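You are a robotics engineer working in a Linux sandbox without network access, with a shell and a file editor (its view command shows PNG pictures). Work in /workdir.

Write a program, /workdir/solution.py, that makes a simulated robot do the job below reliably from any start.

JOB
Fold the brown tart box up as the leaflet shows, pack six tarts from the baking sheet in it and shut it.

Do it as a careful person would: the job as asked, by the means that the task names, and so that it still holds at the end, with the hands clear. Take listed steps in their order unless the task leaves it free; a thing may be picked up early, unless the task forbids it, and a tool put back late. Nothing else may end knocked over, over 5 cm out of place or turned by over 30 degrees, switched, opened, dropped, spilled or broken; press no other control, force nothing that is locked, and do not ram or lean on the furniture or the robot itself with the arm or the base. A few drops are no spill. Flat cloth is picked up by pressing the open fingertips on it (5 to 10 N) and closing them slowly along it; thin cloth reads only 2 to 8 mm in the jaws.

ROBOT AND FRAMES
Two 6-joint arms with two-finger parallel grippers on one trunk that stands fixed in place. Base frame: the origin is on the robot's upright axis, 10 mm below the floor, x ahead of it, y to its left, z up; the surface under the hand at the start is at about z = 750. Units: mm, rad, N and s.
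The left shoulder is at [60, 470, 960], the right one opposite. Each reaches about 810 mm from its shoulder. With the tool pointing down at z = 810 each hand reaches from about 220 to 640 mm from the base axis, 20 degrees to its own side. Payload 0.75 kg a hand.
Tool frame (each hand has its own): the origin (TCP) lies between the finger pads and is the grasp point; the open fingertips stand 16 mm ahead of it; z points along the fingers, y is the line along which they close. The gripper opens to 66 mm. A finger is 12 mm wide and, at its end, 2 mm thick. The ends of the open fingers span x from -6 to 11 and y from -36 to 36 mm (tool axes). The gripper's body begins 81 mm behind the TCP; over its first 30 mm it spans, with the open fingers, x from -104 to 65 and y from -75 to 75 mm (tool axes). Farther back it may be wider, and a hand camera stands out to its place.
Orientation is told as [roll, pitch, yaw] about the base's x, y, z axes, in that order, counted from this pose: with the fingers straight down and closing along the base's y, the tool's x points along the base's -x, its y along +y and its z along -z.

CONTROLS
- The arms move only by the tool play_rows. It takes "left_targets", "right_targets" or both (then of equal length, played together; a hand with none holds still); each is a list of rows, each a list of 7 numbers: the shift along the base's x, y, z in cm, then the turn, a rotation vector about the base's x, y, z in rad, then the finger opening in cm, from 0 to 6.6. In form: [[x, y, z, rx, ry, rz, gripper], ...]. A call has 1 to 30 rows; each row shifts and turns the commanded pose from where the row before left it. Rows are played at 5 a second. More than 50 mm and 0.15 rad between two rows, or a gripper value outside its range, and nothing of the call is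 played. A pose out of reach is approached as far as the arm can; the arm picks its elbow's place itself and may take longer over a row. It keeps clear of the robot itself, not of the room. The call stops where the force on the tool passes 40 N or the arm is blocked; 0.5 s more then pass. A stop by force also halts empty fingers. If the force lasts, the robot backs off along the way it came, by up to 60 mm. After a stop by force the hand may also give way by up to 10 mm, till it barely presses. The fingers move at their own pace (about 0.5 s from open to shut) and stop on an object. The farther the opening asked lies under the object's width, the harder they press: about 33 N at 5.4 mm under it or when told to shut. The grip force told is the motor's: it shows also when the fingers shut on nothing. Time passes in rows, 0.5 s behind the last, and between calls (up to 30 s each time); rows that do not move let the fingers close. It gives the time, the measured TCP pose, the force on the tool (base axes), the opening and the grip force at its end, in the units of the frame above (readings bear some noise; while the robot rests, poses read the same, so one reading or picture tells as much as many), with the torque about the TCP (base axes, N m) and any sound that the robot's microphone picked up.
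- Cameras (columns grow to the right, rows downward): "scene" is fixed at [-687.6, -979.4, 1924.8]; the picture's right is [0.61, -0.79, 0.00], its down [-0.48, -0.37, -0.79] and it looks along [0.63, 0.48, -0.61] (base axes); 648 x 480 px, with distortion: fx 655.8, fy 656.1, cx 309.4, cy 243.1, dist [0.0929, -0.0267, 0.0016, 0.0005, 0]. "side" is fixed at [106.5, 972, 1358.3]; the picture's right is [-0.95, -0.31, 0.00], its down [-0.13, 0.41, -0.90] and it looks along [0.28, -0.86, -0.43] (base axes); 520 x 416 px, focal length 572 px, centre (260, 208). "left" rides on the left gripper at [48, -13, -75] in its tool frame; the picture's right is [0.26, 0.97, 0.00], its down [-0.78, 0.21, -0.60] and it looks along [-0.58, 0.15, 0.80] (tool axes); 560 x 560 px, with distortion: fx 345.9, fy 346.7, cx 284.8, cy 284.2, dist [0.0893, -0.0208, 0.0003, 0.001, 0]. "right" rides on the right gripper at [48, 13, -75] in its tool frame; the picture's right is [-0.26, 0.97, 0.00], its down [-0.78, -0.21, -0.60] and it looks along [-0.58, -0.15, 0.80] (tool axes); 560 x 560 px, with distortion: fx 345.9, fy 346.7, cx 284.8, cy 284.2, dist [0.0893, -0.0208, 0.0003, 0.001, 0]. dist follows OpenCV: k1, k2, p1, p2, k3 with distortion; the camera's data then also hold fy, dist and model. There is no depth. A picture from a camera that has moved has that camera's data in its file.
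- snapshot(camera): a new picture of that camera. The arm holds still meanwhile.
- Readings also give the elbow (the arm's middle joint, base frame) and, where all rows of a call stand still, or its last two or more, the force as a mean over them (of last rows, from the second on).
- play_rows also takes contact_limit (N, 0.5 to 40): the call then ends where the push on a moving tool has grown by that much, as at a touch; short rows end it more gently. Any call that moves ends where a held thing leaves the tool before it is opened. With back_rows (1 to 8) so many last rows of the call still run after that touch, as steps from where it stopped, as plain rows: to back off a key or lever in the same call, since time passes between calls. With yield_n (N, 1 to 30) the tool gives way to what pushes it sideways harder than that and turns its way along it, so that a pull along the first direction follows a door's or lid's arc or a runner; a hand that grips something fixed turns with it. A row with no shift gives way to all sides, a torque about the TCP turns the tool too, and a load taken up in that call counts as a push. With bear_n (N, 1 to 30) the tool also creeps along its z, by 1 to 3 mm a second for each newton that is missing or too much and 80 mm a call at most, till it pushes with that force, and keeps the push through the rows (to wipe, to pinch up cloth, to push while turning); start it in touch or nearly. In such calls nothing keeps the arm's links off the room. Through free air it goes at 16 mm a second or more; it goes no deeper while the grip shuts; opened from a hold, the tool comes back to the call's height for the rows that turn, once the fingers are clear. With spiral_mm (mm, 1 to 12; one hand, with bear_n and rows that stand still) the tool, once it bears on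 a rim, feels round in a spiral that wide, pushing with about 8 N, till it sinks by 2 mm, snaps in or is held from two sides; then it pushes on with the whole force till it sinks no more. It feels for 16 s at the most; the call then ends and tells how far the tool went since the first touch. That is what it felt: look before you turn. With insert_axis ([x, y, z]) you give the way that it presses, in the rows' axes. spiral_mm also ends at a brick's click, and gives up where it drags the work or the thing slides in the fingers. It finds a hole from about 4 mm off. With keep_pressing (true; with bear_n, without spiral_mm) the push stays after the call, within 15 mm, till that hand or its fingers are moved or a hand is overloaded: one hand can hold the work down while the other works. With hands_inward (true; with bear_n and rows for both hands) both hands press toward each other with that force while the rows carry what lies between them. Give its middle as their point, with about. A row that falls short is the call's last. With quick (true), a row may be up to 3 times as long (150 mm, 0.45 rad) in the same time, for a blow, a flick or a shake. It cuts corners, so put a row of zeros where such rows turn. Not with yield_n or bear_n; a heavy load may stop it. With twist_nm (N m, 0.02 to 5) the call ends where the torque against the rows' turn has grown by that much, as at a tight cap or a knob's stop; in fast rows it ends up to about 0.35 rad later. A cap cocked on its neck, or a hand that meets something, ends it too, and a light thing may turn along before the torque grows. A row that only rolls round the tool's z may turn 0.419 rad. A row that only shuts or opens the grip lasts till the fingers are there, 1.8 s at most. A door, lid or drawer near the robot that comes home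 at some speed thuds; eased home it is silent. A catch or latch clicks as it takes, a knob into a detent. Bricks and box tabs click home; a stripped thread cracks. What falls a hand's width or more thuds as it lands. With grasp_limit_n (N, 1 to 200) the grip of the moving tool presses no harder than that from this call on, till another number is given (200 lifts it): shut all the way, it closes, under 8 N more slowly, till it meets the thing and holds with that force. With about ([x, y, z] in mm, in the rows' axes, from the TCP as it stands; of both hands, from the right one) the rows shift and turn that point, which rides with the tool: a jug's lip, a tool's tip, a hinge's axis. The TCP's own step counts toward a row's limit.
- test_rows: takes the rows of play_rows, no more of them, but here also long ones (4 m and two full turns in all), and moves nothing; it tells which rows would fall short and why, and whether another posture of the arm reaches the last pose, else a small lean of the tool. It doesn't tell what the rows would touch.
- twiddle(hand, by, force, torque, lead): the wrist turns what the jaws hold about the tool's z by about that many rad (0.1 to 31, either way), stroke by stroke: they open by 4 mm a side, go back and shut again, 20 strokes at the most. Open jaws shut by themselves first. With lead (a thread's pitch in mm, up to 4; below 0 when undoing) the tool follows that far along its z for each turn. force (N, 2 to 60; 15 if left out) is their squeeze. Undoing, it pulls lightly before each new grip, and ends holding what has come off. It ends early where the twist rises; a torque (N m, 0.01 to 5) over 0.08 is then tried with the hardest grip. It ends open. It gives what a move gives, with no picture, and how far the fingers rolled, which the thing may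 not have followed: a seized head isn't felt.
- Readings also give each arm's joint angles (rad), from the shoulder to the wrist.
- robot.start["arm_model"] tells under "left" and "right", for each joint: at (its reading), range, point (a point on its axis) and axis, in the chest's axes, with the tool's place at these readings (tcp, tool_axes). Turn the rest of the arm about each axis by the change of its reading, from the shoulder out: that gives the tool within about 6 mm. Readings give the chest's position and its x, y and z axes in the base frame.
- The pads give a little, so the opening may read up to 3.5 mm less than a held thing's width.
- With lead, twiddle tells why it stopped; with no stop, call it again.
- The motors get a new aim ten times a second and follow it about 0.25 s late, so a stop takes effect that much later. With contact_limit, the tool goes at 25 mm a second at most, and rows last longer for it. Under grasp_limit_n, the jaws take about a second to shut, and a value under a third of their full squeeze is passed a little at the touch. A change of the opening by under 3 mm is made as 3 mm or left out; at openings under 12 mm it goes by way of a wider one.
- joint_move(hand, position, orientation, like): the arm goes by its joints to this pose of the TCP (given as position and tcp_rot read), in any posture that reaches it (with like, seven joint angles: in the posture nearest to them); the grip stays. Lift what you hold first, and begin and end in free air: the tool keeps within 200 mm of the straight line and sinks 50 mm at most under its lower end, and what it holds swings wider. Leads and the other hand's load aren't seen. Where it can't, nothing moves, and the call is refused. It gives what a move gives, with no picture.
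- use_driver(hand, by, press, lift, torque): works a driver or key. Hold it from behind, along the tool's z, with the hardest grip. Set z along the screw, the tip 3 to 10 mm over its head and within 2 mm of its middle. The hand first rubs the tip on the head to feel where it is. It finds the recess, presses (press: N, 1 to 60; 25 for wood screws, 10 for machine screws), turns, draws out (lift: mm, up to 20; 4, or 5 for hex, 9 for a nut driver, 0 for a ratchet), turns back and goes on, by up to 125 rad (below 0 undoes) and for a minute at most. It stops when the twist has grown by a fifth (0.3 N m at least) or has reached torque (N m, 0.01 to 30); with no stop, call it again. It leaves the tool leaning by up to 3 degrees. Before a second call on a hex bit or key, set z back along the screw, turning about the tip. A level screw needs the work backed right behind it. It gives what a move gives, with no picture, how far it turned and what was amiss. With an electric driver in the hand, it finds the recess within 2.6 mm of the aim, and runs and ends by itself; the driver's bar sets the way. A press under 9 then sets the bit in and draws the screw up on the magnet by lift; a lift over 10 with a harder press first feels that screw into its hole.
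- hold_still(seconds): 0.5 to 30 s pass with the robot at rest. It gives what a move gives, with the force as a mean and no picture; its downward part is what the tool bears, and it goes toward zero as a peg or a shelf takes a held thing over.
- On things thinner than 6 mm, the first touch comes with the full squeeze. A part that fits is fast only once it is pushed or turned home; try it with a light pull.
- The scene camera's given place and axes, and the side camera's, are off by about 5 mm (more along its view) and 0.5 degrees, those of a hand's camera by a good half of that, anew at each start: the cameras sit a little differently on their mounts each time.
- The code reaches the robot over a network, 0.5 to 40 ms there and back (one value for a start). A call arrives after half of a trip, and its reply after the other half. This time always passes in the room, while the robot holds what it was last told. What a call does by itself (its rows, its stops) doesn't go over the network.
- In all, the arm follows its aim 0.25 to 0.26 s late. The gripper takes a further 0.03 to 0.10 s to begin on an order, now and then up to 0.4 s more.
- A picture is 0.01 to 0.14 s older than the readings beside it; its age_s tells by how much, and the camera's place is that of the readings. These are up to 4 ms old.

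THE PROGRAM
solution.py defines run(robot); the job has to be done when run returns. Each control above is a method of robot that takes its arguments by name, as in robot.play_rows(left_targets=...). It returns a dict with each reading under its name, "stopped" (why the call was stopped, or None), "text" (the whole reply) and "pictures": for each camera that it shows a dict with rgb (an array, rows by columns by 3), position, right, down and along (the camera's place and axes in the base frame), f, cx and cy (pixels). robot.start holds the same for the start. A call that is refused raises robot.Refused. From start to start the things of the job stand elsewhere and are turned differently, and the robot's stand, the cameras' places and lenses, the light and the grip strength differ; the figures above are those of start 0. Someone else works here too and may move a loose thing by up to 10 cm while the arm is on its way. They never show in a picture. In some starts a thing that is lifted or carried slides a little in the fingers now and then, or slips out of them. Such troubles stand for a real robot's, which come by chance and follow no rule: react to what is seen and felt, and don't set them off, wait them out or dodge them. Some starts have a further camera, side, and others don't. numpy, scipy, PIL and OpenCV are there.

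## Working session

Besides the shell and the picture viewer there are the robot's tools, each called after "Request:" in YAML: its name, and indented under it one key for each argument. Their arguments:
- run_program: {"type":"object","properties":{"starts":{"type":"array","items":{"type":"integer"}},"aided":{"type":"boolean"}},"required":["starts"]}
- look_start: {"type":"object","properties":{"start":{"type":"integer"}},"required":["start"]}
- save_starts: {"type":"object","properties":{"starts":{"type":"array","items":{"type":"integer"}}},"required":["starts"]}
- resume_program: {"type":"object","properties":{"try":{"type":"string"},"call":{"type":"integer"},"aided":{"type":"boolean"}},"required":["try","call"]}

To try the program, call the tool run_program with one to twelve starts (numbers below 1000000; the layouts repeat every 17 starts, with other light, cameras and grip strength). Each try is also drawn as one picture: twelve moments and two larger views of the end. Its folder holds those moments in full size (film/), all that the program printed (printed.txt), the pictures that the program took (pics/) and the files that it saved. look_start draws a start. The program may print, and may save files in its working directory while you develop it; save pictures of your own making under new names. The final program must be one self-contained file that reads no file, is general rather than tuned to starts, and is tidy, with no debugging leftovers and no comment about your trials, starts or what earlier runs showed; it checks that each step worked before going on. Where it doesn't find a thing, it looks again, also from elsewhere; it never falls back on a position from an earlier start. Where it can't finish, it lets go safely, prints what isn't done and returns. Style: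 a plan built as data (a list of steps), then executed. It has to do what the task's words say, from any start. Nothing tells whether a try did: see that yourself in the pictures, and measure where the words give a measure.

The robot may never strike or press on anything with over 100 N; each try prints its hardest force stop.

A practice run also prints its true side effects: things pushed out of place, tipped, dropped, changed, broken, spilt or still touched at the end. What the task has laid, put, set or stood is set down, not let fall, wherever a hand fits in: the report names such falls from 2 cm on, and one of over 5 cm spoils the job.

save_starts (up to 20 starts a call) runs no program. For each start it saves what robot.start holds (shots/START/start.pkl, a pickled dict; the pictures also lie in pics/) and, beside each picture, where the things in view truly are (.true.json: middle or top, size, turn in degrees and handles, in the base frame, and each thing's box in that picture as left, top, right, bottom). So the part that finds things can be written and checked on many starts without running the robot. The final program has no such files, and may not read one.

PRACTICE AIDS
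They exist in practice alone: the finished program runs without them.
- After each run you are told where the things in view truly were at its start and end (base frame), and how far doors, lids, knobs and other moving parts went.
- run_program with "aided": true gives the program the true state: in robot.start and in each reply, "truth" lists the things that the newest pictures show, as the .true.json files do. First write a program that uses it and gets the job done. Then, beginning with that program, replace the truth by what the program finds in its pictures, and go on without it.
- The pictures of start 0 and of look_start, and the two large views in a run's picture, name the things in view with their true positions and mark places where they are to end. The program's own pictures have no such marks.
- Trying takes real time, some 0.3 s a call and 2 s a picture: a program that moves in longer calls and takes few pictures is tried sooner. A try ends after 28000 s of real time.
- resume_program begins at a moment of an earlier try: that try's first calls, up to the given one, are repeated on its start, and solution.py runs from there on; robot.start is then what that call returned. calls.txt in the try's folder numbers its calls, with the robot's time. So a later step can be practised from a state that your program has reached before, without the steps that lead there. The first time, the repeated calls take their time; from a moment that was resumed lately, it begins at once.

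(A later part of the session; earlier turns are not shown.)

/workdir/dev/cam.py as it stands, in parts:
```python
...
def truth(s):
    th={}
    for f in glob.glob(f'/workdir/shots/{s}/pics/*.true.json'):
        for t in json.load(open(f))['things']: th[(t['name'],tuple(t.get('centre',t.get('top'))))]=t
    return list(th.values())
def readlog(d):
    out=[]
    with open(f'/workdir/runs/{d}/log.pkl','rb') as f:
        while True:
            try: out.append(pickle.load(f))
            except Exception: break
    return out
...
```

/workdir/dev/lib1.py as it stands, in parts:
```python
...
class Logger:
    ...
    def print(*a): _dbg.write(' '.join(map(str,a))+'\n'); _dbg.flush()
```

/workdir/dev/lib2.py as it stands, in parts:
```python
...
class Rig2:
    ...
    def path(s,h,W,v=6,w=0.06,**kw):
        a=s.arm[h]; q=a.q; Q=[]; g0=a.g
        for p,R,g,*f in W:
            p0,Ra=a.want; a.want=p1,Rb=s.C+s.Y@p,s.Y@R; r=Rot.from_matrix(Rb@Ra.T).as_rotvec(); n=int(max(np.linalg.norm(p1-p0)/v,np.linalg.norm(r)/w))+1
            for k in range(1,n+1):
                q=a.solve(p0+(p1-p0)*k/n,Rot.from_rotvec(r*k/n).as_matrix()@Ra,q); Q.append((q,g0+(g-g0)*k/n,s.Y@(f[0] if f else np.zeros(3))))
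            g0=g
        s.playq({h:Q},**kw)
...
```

View /workdir/pics/a.jpg

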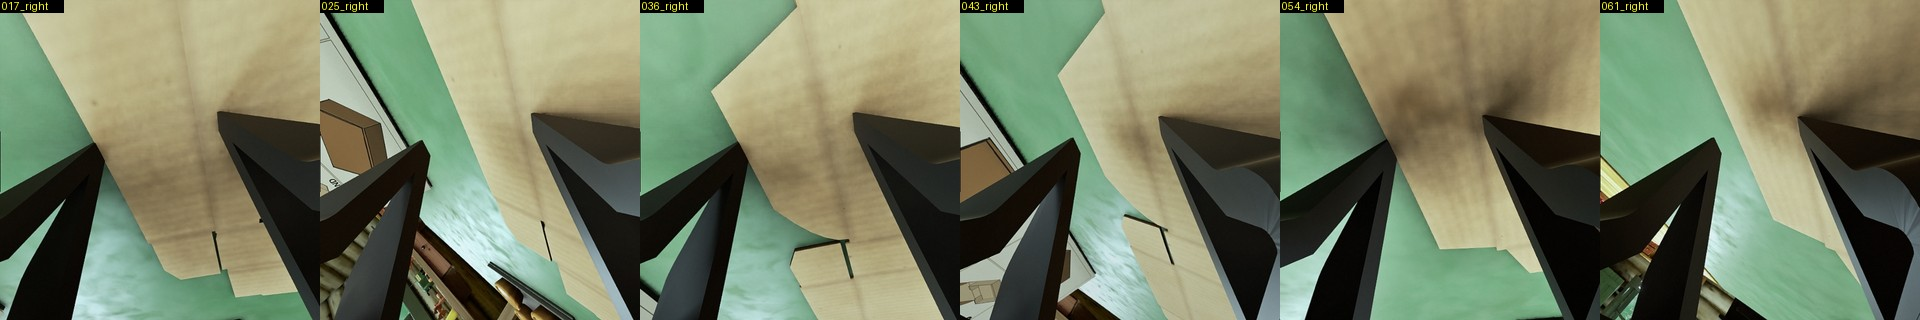

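```bash
cd /workdir; ls dev runs; cat dev/lib1.py dev/lib2.py dev/cal.py dev/mk.sh dev/last.sh
```

```text
dev:
V.npy
ba.py
cal.py
cam.py
e1.py
e2.py
e3.py
e4.py
e5.py
e6.py
fit0.py
fits12.pkl
fits13.pkl
fits5.pkl
fits7.pkl
half.json
hinges.py
kfit.py
kfit2.py
kin.py
last.sh
lib0.py
lib1.py
lib2.py
mk.sh
mkcal.py
mont.py
mosaic.npy
mosaic.py
sfit.py
top.py

runs:
002_start0
003_start12
003_start13
003_start5
003_start7
004_start5
005_start5
006_start5
007_start5
import cv2
SIDE={'left':-1.0,'right':1.0}
SHOULDER={'left':np.array([60.,470,960]),'right':np.array([60.,-470,960])}
LIM=np.array([[-3.054,3.054],[-1.815,1.2217],[0.035,3.106],[-3.054,3.054],[-1.8326,2.199],[-3.054,3.054]])
def rx(a): c,s=np.cos(a),np.sin(a); return np.array([[1,0,0],[0,c,-s],[0,s,c]])
def ry(a): c,s=np.cos(a),np.sin(a); return np.array([[c,0,s],[0,1,0],[-s,0,c]])
def rz(a): c,s=np.cos(a),np.sin(a); return np.array([[c,-s,0],[s,c,0],[0,0,1]])
def fk(h,q):
    s=SIDE[h]; A=rz(s*q[0])@ry(q[1]); B=A@ry(q[2]); R=B@rz(s*q[3])@ry(q[4])@rz(s*q[5])
    return SHOULDER[h]+A@[59.55,0,300]+300*B[:,2]+199.8*R[:,2],R
def ik(h,p,R):
    s=SIDE[h]; w=np.asarray(p)-199.8*R[:,2]-SHOULDER[h]
    q1=np.arctan2(w[1],w[0]); r=np.hypot(w[0],w[1]); d=np.hypot(r,w[2]); a=np.hypot(59.55,300); b0=np.arctan2(59.55,300)
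    c=(d*d-a*a-300**2)/(2*a*300)
    if abs(c)>1: return None
    e=np.arccos(c); q2=np.arctan2(r,w[2])-np.arctan2(300*np.sin(e),a+300*np.cos(e))-b0; q3=e+b0
    M=(rz(q1)@ry(q2+q3)).T@R
    return np.array([s*q1,q2,q3,s*np.arctan2(M[1,2],M[0,2]),np.arccos(np.clip(M[2,2],-1,1)),s*np.arctan2(M[2,1],-M[2,0])])
class Logger:
    def __init__(s,robot):
        s._r=robot; s.start=robot.start; s.Refused=robot.Refused; s._f=open('log.pkl','wb'); s.n=0; s._put('start',{},robot.start)
    def _put(s,name,kw,o):
        e={k:v for k,v in o.items() if k!='pictures'}
        e['pictures']={c:{**p,'rgb':cv2.imencode('.png',p['rgb'])[1]} for c,p in o.get('pictures',{}).items()}
        pickle.dump((name,kw,e),s._f); s._f.flush()
    def __getattr__(s,name):
        def f(**kw):
            s.n+=1
            o=getattr(s._r,name)(**kw); s._put(name,kw,o); return o
        return f
_dbg=open('dbg.txt','w') if os.path.exists('printed.txt') else None
if _dbg:
    def print(*a): _dbg.write(' '.join(map(str,a))+'\n'); _dbg.flush()
def frames(h,q):
    s=SIDE[h]; R1=rz(s*q[0]); A=R1@ry(q[1]); B=A@ry(q[2]); C=B@rz(s*q[3]); D=C@ry(q[4]); R=D@rz(s*q[5])
    S=SHOULDER[h]; E=S+A@[59.55,0,300]; W=E+300*B[:,2]
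    return np.array([S,S,E,W,W,W]),np.array([s*R1[:,2],R1[:,1],R1[:,1],s*B[:,2],C[:,1],s*R[:,2]]),R
def grav(h,q):
    P,A,R=frames(h,q); S,E,W=P[1:4]
    ms=[(1,0.79,S+(E-S)*0.7),(2,0.32,E+(W-E)*0.35),(3,0.41,E+(W-E)*0.83),(4,0.115,W+R[:,2]*47),(5,0.59,W+R@[10,0,105])]
    return np.array([sum(np.cross(c-P[j],[0,0,-9.81e-3*m])@A[j] for k,m,c in ms if k>=j) for j in range(6)])
def ikn(h,p,R,near):
    q=ik(h,p,R)
    if q is None: raise ValueError('out of reach')
    c=[q]+[np.r_[q[:3],q[3]+a,-q[4],q[5]+b] for a in (np.pi,-np.pi) for b in (np.pi,-np.pi)]
    c=[x for x in c if (x>LIM[:,0]).all() and (x<LIM[:,1]).all()]
    if not c: raise ValueError('joint limit %s'%q)
    return min(c,key=lambda x:np.abs(x-near)@[1,1,1,2,1,1])
KP=np.array([60,390,330,15,55,15.])
class Arm:
    def __init__(s,h,cal):
        s.h=h; s.cal=np.array(cal); s.dir=np.zeros(6)
        s.th=np.zeros((6,4)); s.th[:,2]=-np.array([3.5,14,8,15,6,15])*1e-3
        s.P=np.array([np.diag([.005,b,.004,c])**2 for b,c in ((0,0),(.002,.001),(.008,.002),(.03,.01),(.02,.005),(0,0))])
    def read(s,o):
        q=np.array(o[s.h+'_joint angles'])[[0,1,3,4,5,6]]
        s.q=ikn(s.h,np.array(o[s.h+'_position']),fk(s.h,q)[1],q); s.gap=o[s.h+'_finger_gap']; s.F=np.array(o[s.h+'_ft_force'])
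    def tip(s,q=None):
        p,R=fk(s.h,(s.q if q is None else q)+s.cal[:6]); return p+s.cal[6:9]+16*R[:,2],R
    def solve(s,p,R,near): return ikn(s.h,p-16*R[:,2]-s.cal[6:9],R,near)-s.cal[:6]
    def feat(s,q,d):
        g=grav(s.h,q); return np.c_[np.ones(6),g,d,d*(abs(g)-[0,6,3,0,0,0])]
    def learn(s,qc,moved):
        X=s.feat(s.q,s.dir)
        for j in np.flatnonzero(moved):
            k=s.P[j]@X[j]/(X[j]@s.P[j]@X[j]+.002**2); s.th[j]+=k*(s.q[j]-qc[j]-s.th[j]@X[j]); s.P[j]-=np.outer(k,X[j]@s.P[j])
class Rig2:
    def __init__(s,robot):
        s.robot=robot; s.last=robot.start; s.truth={}; s.note(robot.start)
        s.arm={h:Arm(h,CAL[KEY][h]) for h in SIDE}
        for a in s.arm.values():
            a.read(robot.start); a.g=66
            p=np.array(robot.start[a.h+'_position'])+[0,0,15]; e=robot.start[a.h+'_tcp_rot']
            a.read(robot.joint_move(hand=a.h,position=p.tolist(),orientation=e)); a.aim=(p,rpy(*e)); a.want=a.tip()
    def note(s,o):
        for t in o.get('truth',[]): s.truth[t['name'][15:] if t['name'].startswith('brown') else t['name']]=t
    def frame(s):
        b=s.truth['']; s.C=np.array(b['centre'][:2]+[TZ]); s.Y=rz(np.radians(b['yaw']-180))
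    def state(s):
        b=s.truth['']
        return f"box {b['centre']} {b['yaw']} t{b['tilt']} "+' '.join(f"{''.join(w[0] for w in k.split()).upper()}={t['now']:.0f}" for k,t in s.truth.items() if abs(t.get('now',0))>=0.5)
    def playq(s,Q,learn=False,quiet=False,**kw):
        rows={}; n=max(map(len,Q.values())); aims={}
        for h,path in Q.items():
            a=s.arm[h]; prev=a.q; out=[]; a.run=np.zeros(6)
            for q,g,f in path+[path[-1]]*(n-len(path)):
                d=np.where(abs(q-prev)>2e-4,np.sign(q-prev),a.dir); a.run=np.where(d==a.dir,a.run,0)+abs(q-prev); a.dir=d; prev=np.where(abs(q-prev)>2e-4,q,prev)
                P,A,R=frames(h,q)
                a.qc=q-(a.feat(q,a.dir)*a.th).sum(1)+np.cross(A,fk(h,q)[0]+16*R[:,2]-P)@f/1000/KP
                out.append((*fk(h,a.qc),g))
            aims[h]=out; rows[h]=[]; a.g=g
        for k in range(n):
            st={h:(aims[h][k][0]-s.arm[h].aim[0],Rot.from_matrix(aims[h][k][1]@s.arm[h].aim[1].T).as_rotvec()) for h in Q}
            m=int(max(max(np.linalg.norm(d)/48,np.linalg.norm(r)/.145) for d,r in st.values()))+1
            for h,(d,r) in st.items(): rows[h]+=[np.r_[d/10/m,r/m,aims[h][k][2]/10].tolist()]*m; s.arm[h].aim=aims[h][k][:2]
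        for i in range(0,len(rows[h]),30):
            o=s.last=s.robot.play_rows(**{h+'_targets':r[i:i+30] for h,r in rows.items()},**kw); s.note(o)
            if o['stopped']: print('STOP',o['stopped'])
            for l in o['text'].split('\n'):
                if not l.startswith(('left_','right_','clock','chest','right joints','left joints')): print('   TEXT',l)
        for a in s.arm.values(): a.read(o)
        for h in Q:
            a=s.arm[h]
            if learn: a.learn(a.qc,a.run>0.03)
            p,R=a.tip()
            if not quiet: print(f"#{s.robot.n} {h[0]}",((p-s.C)@s.Y).round(1),'e',((p-a.want[0])@s.Y).round(1),'F',(a.F@s.Y).round(),'g',a.gap,o[h+'_gripper_force'],s.state())
    def fly(s,h,p,R,g,**kw):
        a=s.arm[h]; a.want=(s.C+s.Y@p,s.Y@R); q=a.solve(*a.want,np.array([0,0,1,0,1,0.])); n=int(max(np.abs(q-a.q).max()/.13,np.linalg.norm(a.tip()[0]-a.want[0])/40))+1
        s.playq({h:[(a.q+(q-a.q)*(k+1)/n,g,np.zeros(3)) for k in range(n)]},learn=True,**kw)
    def path(s,h,W,v=6,w=0.06,**kw):
        a=s.arm[h]; q=a.q; Q=[]; g0=a.g
        for p,R,g,*f in W:
            p0,Ra=a.want; a.want=p1,Rb=s.C+s.Y@p,s.Y@R; r=Rot.from_matrix(Rb@Ra.T).as_rotvec(); n=int(max(np.linalg.norm(p1-p0)/v,np.linalg.norm(r)/w))+1
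            for k in range(1,n+1):
                q=a.solve(p0+(p1-p0)*k/n,Rot.from_rotvec(r*k/n).as_matrix()@Ra,q); Q.append((q,g0+(g-g0)*k/n,s.Y@(f[0] if f else np.zeros(3))))
            g0=g
        s.playq({h:Q},**kw)
    def snap(s,*cs):
        for c in cs: s.note(s.robot.snapshot(camera=c))
        print(f'#{s.robot.n} snap',s.state())
def tool(yaw,tilt=0,toward=0):
    """camera side faces away from yaw (deg); the fingers lean so that they point toward azimuth `toward`"""
    t=np.radians(toward)
    return Rot.from_rotvec(np.radians(tilt)*np.array([np.sin(t),-np.cos(t),0])).as_matrix()@rz(np.radians(yaw))@R0
A3=lambda *v:np.array(v,float)
CAL={398: {'right': [0.01545, 7e-05, 0.00109, -0.05494, 0.00222, 0.03811, 0.58235, 2.98069, -1.46312, 2.47022, 2.38654, 3.05762, -0.00172, -0.00195, 0.00015], 'left': [0.00604, 0.00418, 0.00535, -0.0331, 0.01274, 0.04279, 3.66307, -4.2314, 2.07322, -4.61108, 0.65168, 7.1904, -0.00436, 0.00029, -0.00034]}, 447: {'right': [-0.01704, -0.00526, 0.00026, 0.05697, -0.01232, 0.02248, -2.70216, -2.01744, -2.87468, 0.41987, -2.22163, -2.95212, -0.00468, -0.00507, 0.00051], 'left': [0.0089, 9e-05, -0.00389, -0.02643, -0.00481, -0.00716, -2.27824, -3.58117, -2.62942, 2.16923, 1.56446, -1.64223, 0.00956, -0.00075, -0.00021]}, 403: {'right': [0.00558, -0.00534, 0.00597, -0.01263, -0.0193, -0.01352, -1.98106, -0.02047, -1.85966, -3.75788, -0.72771, 0.97207, 7e-05, -0.00228, -0.00015], 'left': [0.0062, 0.00565, -0.00023, -0.03626, -0.01485, -0.0103, -4.12324, -4.61491, 1.55107, 3.26568, 1.14027, -3.80936, -0.0059, 0.00163, -0.00016]}, 359: {'right': [0.00377, -0.00827, 0.00898, -0.00972, -0.01276, -0.03745, -0.72735, 0.39247, -1.52212, 0.88596, 1.01819, -3.90694, -0.00011, -0.00093, -0.00045], 'left': [0.01518, 0.01399, -0.00733, -0.06625,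 -0.01707, -0.02318, -6.7256, -5.99615, 1.17954, -1.15396, -1.79043, 3.48754, -0.00011, -0.00423, 0.0005]}}
cd /workdir/dev; cat lib0.py lib1.py cal.py lib2.py $1 > ../solution.py
cd /workdir; date; cat $(ls -d runs/* | tail -1)/dbg.txt | tr -s ' ' | sed 's/\.0,/,/g; s/\.0\]/]/g; s/\. / /g; s/\.\]/]/g; s/\[ /[/g'
```

```bash
cd /workdir; cat dev/lib0.py; cat dev/e6.py; cat dev/e5.py; cat dev/cam.py dev/mont.py; cat dev/half.json
```

```text
import numpy as np, json, pickle, os, time
from scipy.spatial.transform import Rotation as Rot
np.set_printoptions(precision=2, suppress=True, linewidth=200)
R0 = np.diag([-1.0, 1.0, -1.0])
def rpy(r,p,y): return Rot.from_euler('xyz',[r,p,y]).as_matrix()@R0
class Rig:
    def __init__(s, robot):
        s.robot=robot; s.last=robot.start
        s.cmd={h:[*s.pose(h), s.last[h+'_finger_gap']] for h in ('left','right')}
    def pose(s,h):
        return np.array(s.last[h+'_position'],float), rpy(*s.last[h+'_tcp_rot'])
    def go(s, speed=30, turn=0.12, hold=0, **kw):
        goals={h:kw.pop(h) for h in ('left','right') if h in kw}
        n=1
        for h,(p,R,g) in goals.items():
            c=s.cmd[h]
            n=max(n,int(np.ceil(np.linalg.norm(p-c[0])/speed)),int(np.ceil(Rot.from_matrix(R@c[1].T).magnitude()/turn)))
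        rows={}
        for h,(p,R,g) in goals.items():
            c=s.cmd[h]
            row=list((np.array(p)-c[0])/n/10)+list(Rot.from_matrix(R@c[1].T).as_rotvec()/n)+[min(g,66)/10]
            rows[h]=[[float(v) for v in row]]*n+[[0]*6+[min(g,66)/10]]*hold
            s.cmd[h]=[np.array(p,float),R,g]
        for i in range(0,n+hold,30):
            s.last=s.robot.play_rows(**{h+'_targets':r[i:i+30] for h,r in rows.items()},**kw)
            if s.last['stopped']: print('STOP',s.last['stopped'])
        for h in goals:
            p,R=s.pose(h)
            print(h,'t',s.last['clock'],'cmd',s.cmd[h][0],'err',p-s.cmd[h][0],'rot',np.degrees(Rot.from_matrix(R@s.cmd[h][1].T).as_rotvec()),'F',s.last[h+'_ft_force'],'gap',s.last[h+'_finger_gap'])
        return s.last
KEY=398; TZ=740.3
def pinch(r,h,crease,az,L,yaw,angles,inside=10,press=14,lim=None):
    r.frame()
    u=A3(np.cos(np.radians(az)),np.sin(np.radians(az)),0); A=A3(*crease,3)-inside*u
    def at(t,g,dz=0,f=0):
        e=u*np.cos(np.radians(t))+A3(0,0,np.sin(np.radians(t)))
        return (A+e*g/2+A3(0,0,dz),tool(yaw,t,az),g,A3(0,0,-f))
    G=L+inside+4
    r.fly(h,*at(-2,G,70)[:3],quiet=True); r.path(h,[at(-2,G,8)],quiet=True); r.path(h,[at(-2,G,0,press)],v=3)
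    a=r.arm[h]
    def grip(g,**kw):
        o=r.robot.play_rows(**{h+'_targets':[[0]*6+[g/10]]*3},**kw); r.note(o); a.read(o); a.g=g
        print('grip',g,((a.tip()[0]-r.C)@r.Y).round(1),a.F@r.Y,a.gap,o[h+'_gripper_force'],r.state())
    if lim: grip(G-14,grasp_limit_n=lim)
    else:
        for g in (G-3.1,G-6.2,G-9.3): grip(g)
    A=A+u*(G-a.gap)/2; G=a.gap
    r.snap(h)
    for t in angles:
        p,R,g,f=at(t,G,0,press); r.path(h,[(p,R,a.g,f)])
    r.snap(h)
    r.path(h,[at(t,66,0,4)]*4,grasp_limit_n=200)
    r.note(r.robot.hold_still(seconds=3)); print(r.state())
    p,R,g,f=at(t,66,5); r.path(h,[(p,R,g),(p-50*R[:,2],R,g),(p-50*R[:,2]+[0,0,50],R,g)],v=12)
def run(robot):
    robot=Logger(robot); r=Rig2(robot); r.frame()
    for p,y,t in (([0,-100,200],0,10),([60,-250,120],30,30),([-50,0,220],-20,0),([-100,-250,250],10,20)):
        r.fly('right',A3(*p),tool(y,t,90),66,quiet=True)
    pinch(r,'right',(106.4,0),0,51.2,90,(3,8,15,25,35,45))
    pinch(r,'right',(102,-225),0,43,90,(3,8,15,25,35),lim=6)
    pinch(r,'right',(0,-285.6),-90,42.4,0,(3,8,15,25,35),lim=10)
KEY=398; TZ=740.3
def pinch(r,h,crease,az,L,yaw,angles,inside=4,press=8):
    r.frame()
    u=A3(np.cos(np.radians(az)),np.sin(np.radians(az)),0); A=A3(*crease,3)-inside*u
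    def at(t,g,dz=0,f=0):
        e=u*np.cos(np.radians(t))+A3(0,0,np.sin(np.radians(t)))
        return (A+e*g/2+A3(0,0,dz+2*np.sin(np.radians(t))),tool(yaw,t,az),g,A3(0,0,-f))
    G=L+inside
    r.fly(h,*at(-3,G+10,70)[:3]); r.path(h,[at(-3,G+10,8)]); r.path(h,[at(-3,G+10,0,press)],v=3)
    r.snap('scene')
    r.path(h,[at(-3,G-1.5,0,press)]*4)
    for t in angles: r.path(h,[at(t,G-1.5,0,press)])
    r.snap(h,'scene')
    r.path(h,[at(t,66,0,press)]*4)
    r.note(r.robot.hold_still(seconds=3)); print(r.state())
    r.snap(h,'scene')
    p,R,g,f=at(t,66,5); r.path(h,[(p,R,g),(p-50*R[:,2],R,g),(p-50*R[:,2]+[0,0,50],R,g)],v=12)
def run(robot):
    robot=Logger(robot); r=Rig2(robot); r.frame()
    for p,y,t in (([0,-100,200],0,10),([60,-250,120],30,30),([-50,0,220],-20,0),([-100,-250,250],10,20)):
        r.fly('right',A3(*p),tool(y,t,90),66,quiet=True)
    pinch(r,'right',(106.4,0),0,51.2,90,(10,20,30,40,50,60))
    pinch(r,'right',(-106.4,0),180,51.2,90,(15,30,45))
    pinch(r,'right',(102,-225),0,43,90,(15,30,45,60))
    pinch(r,'right',(0,-285.6),-90,42.4,0,(15,30,45,60))
import numpy as np, cv2, json, pickle, glob
from PIL import Image
def load(f):
    c=json.load(open(f[:-4]+'.json')); c['rgb']=np.array(Image.open(f).convert('RGB')); return c
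def proj(c,P):
    R=np.array([c['right'],c['down'],c['along']]); q=(np.asarray(P,float)-c['position'])@R.T
    z=np.maximum(q[...,2],1e-3); x=q[...,0]/z; y=q[...,1]/z
    k1,k2,p1,p2,k3=c.get('dist',[0]*5); r2=np.minimum(x*x+y*y,2.0); k=1+k1*r2+k2*r2**2+k3*r2**3
    return np.stack([c['f']*(x*k+2*p1*x*y+p2*(r2+2*x*x))+c['cx'],c.get('fy',c['f'])*(y*k+p1*(r2+2*y*y)+2*p2*x*y)+c['cy']],-1)
def truth(s):
    th={}
    for f in glob.glob(f'/workdir/shots/{s}/pics/*.true.json'):
        for t in json.load(open(f))['things']: th[(t['name'],tuple(t.get('centre',t.get('top'))))]=t
    return list(th.values())
def readlog(d):
    out=[]
    with open(f'/workdir/runs/{d}/log.pkl','rb') as f:
        while True:
            try: out.append(pickle.load(f))
            except Exception: break
    return out
def pic(p):
    return {**p,'rgb':cv2.imdecode(p['rgb'],1)}
#!/usr/bin/env python3
import sys,glob,os
from PIL import Image,ImageDraw
# mont.py out cols size [rot] files...
out,cols,size=sys.argv[1],int(sys.argv[2]),int(sys.argv[3])
fs=sys.argv[4:]
rot=False
if fs[0]=='rot': rot=True; fs=fs[1:]
rows=(len(fs)+cols-1)//cols
ims=[Image.open(f).convert('RGB') for f in fs]
ims=[i.resize((size,int(size*i.height/i.width)),Image.LANCZOS) for i in ims]
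h=max(i.height for i in ims)
M=Image.new('RGB',(size*cols,h*rows))
for k,(f,i) in enumerate(zip(fs,ims)):
    if rot and ('left' in f or 'right' in f): i=i.rotate(180)
    d=ImageDraw.Draw(i); t=os.path.basename(f)[:-4]; d.rectangle([0,0,7*len(t),12],fill=(0,0,0)); d.text((2,0),t,fill=(255,255,0))
    M.paste(i,(size*(k%cols),h*(k//cols)))
M.save(out,quality=90)
[[-2.404430865569792e-07, 186.8113584259593], [40.99340826992334, 186.80370760519824], [43.00450329726368, 189.80588372031656], [74.51201633985856, 189.80311919241925], [76.5179714669912, 186.80880451685238], [101.1359663789381, 186.75661384352117], [104.19445338420562, 132.6999808168718], [108.0, 132.7], [108.0, 78.0], [109.5, 78.0], [109.50002007996933, 136.13431019703336], [145.85706128947328, 136.13170803124913], [155.79798309443552, 116.22748859874301], [155.64124112083252, 78.00001195876173], [157.62866823974952, 78.00004032867902], [157.53380812539456, -77.99993521829211], [155.4987859078557, -78.00000075488359], [155.57807478593924, -116.65986143918407], [145.7953032451437, -136.1416945977459], [109.49996967391985, -136.14096376434097], [109.5, -78.0], [106.5, -78.0], [106.5, -132.6], [101.86203144026943, -138.34691211788524], [112.9147296930721, -141.44196770749298], [125.21984060769859, -152.29611597738185], [136.05575385740624, -168.34963014745796], [144.9573225215243, -185.94830125017984], [144.93505618952244, -261.973284283487], [102.83860668164768, -278.58891602997403], [102.58816547582984, -285.59393506882316], [97.2856208854579, -285.59999427740695], [85.56379939524331, -327.99540353793185], [-1.709962804495321e-05, -327.98882787552606]]
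```

View /workdir/start0/pics/000_scene.png

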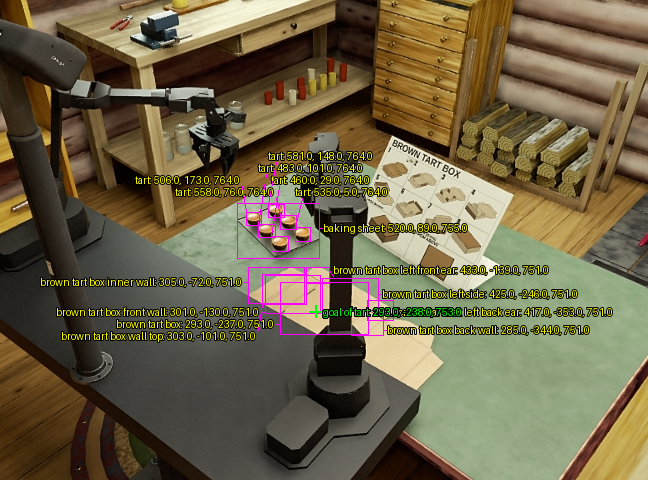

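```bash
cd /workdir; sh dev/last.sh | cut -c1-220; python3 -c "
import sys; sys.path.insert(0,'dev')
from cam import *
for t in truth(5): print(t)
"; ls runs/007_start5 runs/002_start0/pics
```

```text
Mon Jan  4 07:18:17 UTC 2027
#9 r [130.1 -3.5 0.8] e [1.1 -3.5 -1 ] F [-6 -5 21] g 65.9 0.1 box [398, -130, 742] -178.0 t0 
grip 62.1 [129.2 -3.5 0.7] [-4.53 -3.74 22.4 ] 62.6 2.3 box [398, -130, 742] -178.0 t0 
grip 59.0 [128.9 -3.3 0.6] [5.85 4.3 22.5 ] 60.5 6.1 box [399, -130, 742] -178.0 t0 
grip 55.900000000000006 [128.8 -3.2 0.7] [-11.57 -7.5 21.4 ] 60.3 13.2 box [399, -130, 742] -178.0 t0 
#13 snap box [399, -130, 742] -178.0 t0 
#14 r [128.7 -3.1 3.3] e [-0.2 -3.1 -1.2] F [14 9 6] g 58.2 6.2 box [398, -130, 742] -178.0 t0 LS=6
#15 r [128.3 -3.2 6 ] e [-0.4 -3.2 -1.2] F [13 9 4] g 57.8 5.4 box [398, -130, 742] -178.0 t0 LS=11
#16 r [126.4 -4.3 9.3] e [-1.6 -4.3 -1.5] F [11 7 5] g 55.6 0.1 box [398, -130, 742] -178.0 t0 
#17 r [124.8 -4.7 13.8] e [-1.4 -4.7 -1.9] F [10 6 5] g 55.4 0.1 box [398, -130, 742] -178.0 t0 
#18 r [122.2 -4.8 18.2] e [-1.3 -4.8 -2.1] F [9 7 5] g 55.2 0.0 box [398, -130, 742] -178.0 t0 
#19 r [118.2 -5 22.1] e [-1.9 -5 -2.2] F [-1 -1 20] g 54.6 0.0 box [397, -131, 742] -178.0 t0 
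#20 snap box [397, -131, 742] -178.0 t0 
#21 r [124.9 -0.3 26.3] e [2.7 -0.3 -0.1] F [-8 -7 10] g 65.1 0.0 box [400, -128, 742] -178.0 t0 
box [401, -128, 742] -178.0 t0 
#23 r [88.8 -1.3 117.8] e [1.9 -1.3 1.1] F [1 1 -6] g 65.5 0.1 box [400, -128, 742] -178.0 t0 
#26 r [117.1 -228.4 -0.4] e [-3.4 -3.4 -2.4] F [0 0 18] g 57.1 1.0 box [400, -128, 742] -178.0 t0 
grip 43 [116.9 -228.4 -0.4] [0.09 -0.4 20 ] 56.1 6.3 box [400, -128, 742] -178.0 t0 
#28 snap box [400, -128, 742] -178.0 t0 
#29 r [116.8 -228.2 2.4] e [-3.7 -3.2 -2 ] F [8 2 5] g 55.9 5.5 box [400, -128, 742] -178.0 t0 LLW=6
#30 r [114.8 -228.2 4.6] e [-5.4 -3.2 -2.3] F [3 0 5] g 46.2 0.6 box [402, -128, 742] -178.0 t0 
#31 r [114.2 -228.3 7 ] e [-5.3 -3.3 -3.2] F [8 1 2] g 42.8 0.0 box [402, -129, 742] -178.0 t0 
#32 r [112.8 -228.5 10.7] e [-5 -3.5 -4.1] F [8 3 0] g 42.6 0.0 box [402, -129, 742] -178.0 t0 
#33 r [111.6 -228 14 ] e [-3.9 -3 -5.1] F [4 2 0] g 43.0 0.1 box [402, -129, 742] -178.0 t0 
#34 snap box [402, -129, 742] -178.0 t0 
#35 r [115.1 -229 20.9] e [-4.4 -4 -1 ] F [-1 -2 -1] g 65.9 0.1 box [400, -128, 742] -178.0 t0 
box [400, -128, 742] -178.0 t0 
#37 r [94 -224.9 120.3] e [3.2 0.1 2.5] F [-1 -1 -6] g 65.9 0.0 box [399, -128, 742] -178.0 t0 
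#40 r [-4.9 -304.2 -0.2] e [-4.9 -0.4 -2.2] F [-2 1 14] g 55.9 0.0 box [399, -128, 742] -178.0 t0 
grip 42.4 [-4.6 -306.7 -0.2] [-2.36 -1.82 15 ] 46.4 7.9 box [400, -130, 742] -178.0 t0 
#42 snap box [400, -130, 742] -178.0 t0 
#43 r [-4 -303.6 1.6] e [-4 0.2 -2.6] F [-1 -0 -4] g 43.5 0.1 box [402, -125, 742] -179.0 t0 LF=1
#44 r [-3.8 -303.4 3.5] e [-3.8 0.1 -2.7] F [-8 -2 10] g 43.3 0.1 box [402, -125, 742] -179.0 t0 LF=1
#45 r [-4 -303.1 6.3] e [-4 -0 -2.7] F [-9 -2 10] g 43.0 0.2 box [402, -125, 742] -179.0 t0 LF=1
#46 r [-4.1 -301.6 9.7] e [-4.1 0 -3.1] F [-8 -4 12] g 42.6 0.0 box [402, -125, 742] -179.0 t0 LF=1
#47 r [-3.9 -299.6 12.9] e [-3.9 0 -3.4] F [-9 -5 15] g 42.0 0.1 box [402, -125, 742] -179.0 t0 LF=1
#48 snap box [402, -125, 742] -179.0 t0 LF=1
#49 r [0.3 -305.7 20.6] e [0.3 1.9 -1.3] F [7 3 -5] g 65.9 0.2 box [403, -123, 742] -178.0 t0 LF=1
box [403, -123, 742] -178.0 t0 LF=1
#51 r [3.4 -280.3 121.4] e [3.4 -1.3 3.5] F [-0 -0 -6] g 65.9 0.0 box [403, -123, 742] -178.0 t0 LF=1
{'name': 'brown tart box', 'centre': [398.0, -130.0, 742.0], 'size': [213.0, 163.0, 3.0], 'yaw': -178.0, 'tilt': 0, 'foot_top_z': [740.0, 743.0]}
{'name': 'tart', 'centre': [463.0, 313.0, 754.0], 'size': [53.0, 52.0, 20.0], 'yaw': 78.0, 'tilt': 0, 'foot_top_z': [744.0, 764.0], 'box': [139, 50, 212, 130]}
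{'name': 'brown tart box inside', 'top': [398.0, -132.0, 743.0], 'size': [186.0, 126.0], 'yaw': -178.0}
{'name': 'tart', 'centre': [568.0, 272.0, 754.0], 'size': [53.0, 52.0, 20.0], 'yaw': 41.0, 'tilt': 0, 'foot_top_z': [744.0, 764.0]}
{'name': 'tart', 'centre': [594.0, 202.0, 754.0], 'size': [53.0, 52.0, 20.0], 'yaw': -33.0, 'tilt': 0, 'foot_top_z': [744.0, 764.0]}
{'name': 'tart', 'centre': [543.0, 341.0, 754.0], 'size': [53.0, 52.0, 20.0], 'yaw': 115.0, 'tilt': 0, 'foot_top_z': [744.0, 764.0], 'box': [169, 167, 228, 223]}
{'name': 'tart', 'centre': [515.0, 173.0, 754.0], 'size': [53.0, 52.0, 20.0], 'yaw': -70.0, 'tilt': 0, 'foot_top_z': [744.0, 764.0], 'box': [-5, 71, 25, 140]}
{'name': 'tart', 'centre': [489.0, 243.0, 754.0], 'size': [53.0, 52.0, 20.0], 'yaw': 4.0, 'tilt': 0, 'foot_top_z': [744.0, 764.0], 'box': [38, 54, 118, 136]}
{'name': 'brown tart box front wall', 'centre': [395.0, -23.0, 742.0], 'moves': 'turns', 'axis': [1.0, 0.03, 0.0], 'pivot': [395.0, -49.0, 742.0], 'now': -0.0, 'shut_open': [90.0, 0.0]}
{'name': 'brown tart box wall top', 'centre': [394.0, 6.0, 742.0], 'moves': 'turns', 'axis': [1.0, 0.03, 0.0], 'pivot': [394.0, 2.0, 742.0], 'now': -0.0, 'shut_open': [90.0, 0.0]}
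{'name': 'brown tart box inner wall', 'centre': [393.0, 34.0, 742.0], 'handles': [[392.0, 51.0, 742.0]], 'moves': 'turns', 'axis': [1.0, 0.03, 0.0], 'pivot': [394.0, 9.0, 742.0], 'now': -0.0, 'shut_open': [90.0, 0.0]}
{'name': 'brown tart box right front ear', 'centre': [263.0, -27.0, 742.0], 'handles': [[266.0, -4.0, 742.0]], 'moves': 'turns', 'axis': [1.0, 0.03, 0.0], 'pivot': [263.0, -56.0, 742.0], 'now': -0.0, 'shut_open': [90.0, 0.0]}
{'name': 'brown tart box right side', 'centre': [266.0, -134.0, 742.0], 'moves': 'turns', 'axis': [-0.03, 1.0, 0.0], 'pivot': [292.0, -134.0, 742.0], 'now': 0.0, 'shut_open': [90.0, 0.0]}
{'name': 'baking sheet', 'centre': [529.0, 257.0, 745.0], 'size': [164.0, 223.0, 10.0], 'yaw': 20.0, 'tilt': 0, 'foot_top_z': [740.0, 750.0], 'box': [-7, 17, 244, 231]}
{'name': 'brown tart box left front ear', 'centre': [527.0, -19.0, 742.0], 'handles': [[516.0, 4.0, 742.0]], 'moves': 'turns', 'axis': [1.0, 0.03, 0.0], 'pivot': [528.0, -48.0, 742.0], 'now': -0.0, 'shut_open': [90.0, 0.0]}
{'name': 'brown tart box left side', 'centre': [530.0, -126.0, 742.0], 'moves': 'turns', 'axis': [0.03, -1.0, 0.0], 'pivot': [504.0, -127.0, 742.0], 'now': 0.0, 'shut_open': [90.0, 0.0]}
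runs/002_start0/pics:
000_left.json
000_left.png
000_right.json
000_right.png
000_scene.json
000_scene.png
000_side.json
000_side.png
002_right.json
002_right.png
004_right.json
004_right.png
006_right.json
006_right.png
009_right.json
009_right.png
011_right.json
011_right.png
013_right.json
013_right.png
016_right.json
016_right.png
018_right.json
018_right.png
019_left.json
019_left.png
022_right.json
022_right.png
023_left.json
023_left.png
025_right.json
025_right.png
026_left.json
026_left.png
029_left.json
029_left.png
031_left.json
031_left.png
033_left.json
033_left.png

runs/007_start5:
calls.txt
dbg.txt
film
film.png
log.pkl
pics
printed.txt
solution.py
```

```bash
cd /workdir; ls /tmp/*.png /tmp/*.jpg 2>/dev/null | head -50; python3 -c "
import sys; sys.path.insert(0,'dev')
from cam import *
import numpy as np
seen={}
for s in range(17):
    T=truth(s); b=[t for t in T if t['name']=='brown tart box']
    if not b: continue
    b=b[0]; a=np.radians(b['yaw']-180); R=np.array([[np.cos(a),-np.sin(a)],[np.sin(a),np.cos(a)]])
    for t in T:
        if 'handles' in t: seen.setdefault(t['name'],[]).append([(np.array(h[:2])-b['centre'][:2])@R for h in t['handles']])
        if 'shut_open' in t: seen.setdefault(t['name']+' so',[]).append(t['shut_open'])
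for k,v in seen.items(): print(k,np.mean(v,0).round(1))
"
```

```text
brown tart box left side so [90.  0.]
brown tart box left front ear [[122.2 130.1]]
brown tart box left front ear so [90.  0.]
brown tart box front wall so [90.  0.]
brown tart box wall top so [90.  0.]
brown tart box inner wall [[  0.3 181.6]]
brown tart box inner wall so [90.  0.]
brown tart box left back ear [[ 121.7 -129.1]]
brown tart box left back ear so [90.  0.]
brown tart box back wall so [90.  0.]
brown tart box right front ear [[-127.6  130.3]]
brown tart box right front ear so [90.  0.]
brown tart box right side so [90.  0.]
brown tart box right back ear [[-127.8 -128.6]]
brown tart box right back ear so [90.  0.]
```

```bash
cd /workdir; ls /tmp/*.png /tmp/*.jpg /workdir/*.png /workdir/*.jpg tmp 2>/dev/null | head -50; python3 - <<'E'
import sys; sys.path.insert(0,'dev')
from cam import *
import numpy as np
seen={}
for d in ['007_start5','006_start5','005_start5','003_start5']:
  for n,k,e in readlog(d):
    for t in e.get('truth',[]):
        seen.setdefault(t['name'],t)
for t in seen.values():
    if 'lid' in t['name'] or 'leaf' in t['name'] or 'back' in t['name']: print(t)
E
python3 dev/mont.py /tmp/m.jpg 6 300 rot runs/002_start0/pics/0[0-3]*_{right,left}.png
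```

```text
{'name': 'brown tart box back wall', 'centre': [401.0, -238.0, 742.0], 'moves': 'turns', 'axis': [-1.0, -0.03, 0.0], 'pivot': [401.0, -212.0, 742.0], 'now': -0.0, 'shut_open': [90.0, 0.0]}
{'name': 'brown tart box lid', 'centre': [405.0, -339.0, 742.0], 'moves': 'turns', 'axis': [-1.0, -0.03, 0.0], 'pivot': [402.0, -263.0, 742.0], 'now': 0.0, 'shut_open': [90.0, 0.0]}
{'name': 'brown tart box right back ear', 'centre': [269.0, -241.0, 742.0], 'handles': [[274.0, -263.0, 742.0]], 'moves': 'turns', 'axis': [-1.0, -0.03, 0.0], 'pivot': [268.0, -213.0, 742.0], 'now': 0.0, 'shut_open': [90.0, 0.0]}
{'name': 'brown tart box left back ear', 'centre': [533.0, -233.0, 742.0], 'handles': [[524.0, -255.0, 742.0]], 'moves': 'turns', 'axis': [-1.0, -0.03, 0.0], 'pivot': [533.0, -204.0, 742.0], 'now': 0.0, 'shut_open': [90.0, 0.0]}
{'name': 'brown tart box right lid wing', 'centre': [283.0, -347.0, 742.0], 'handles': [[268.0, -359.0, 742.0]], 'moves': 'turns', 'axis': [-0.03, 1.0, 0.0], 'pivot': [303.0, -343.0, 742.0], 'now': 0.0, 'shut_open': [90.0, 0.0]}
{'name': 'brown tart box left lid wing', 'centre': [526.0, -339.0, 742.0], 'handles': [[542.0, -350.0, 742.0]], 'moves': 'turns', 'axis': [0.03, -1.0, 0.0], 'pivot': [507.0, -336.0, 742.0], 'now': 0.0, 'shut_open': [90.0, 0.0]}
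{'name': 'brown tart box lid flap', 'centre': [408.0, -437.0, 742.0], 'handles': [[408.0, -451.0, 742.0]], 'moves': 'turns', 'axis': [-1.0, -0.03, 0.0], 'pivot': [407.0, -416.0, 742.0], 'now': 0.0, 'shut_open': [90.0, 0.0]}
{'name': 'tart box leaflet', 'centre': [782.0, -207.0, 873.0], 'size': [420.0, 193.0, 265.0], 'yaw': -96.0, 'tilt': 0, 'foot_top_z': [740.0, 1005.0]}
```

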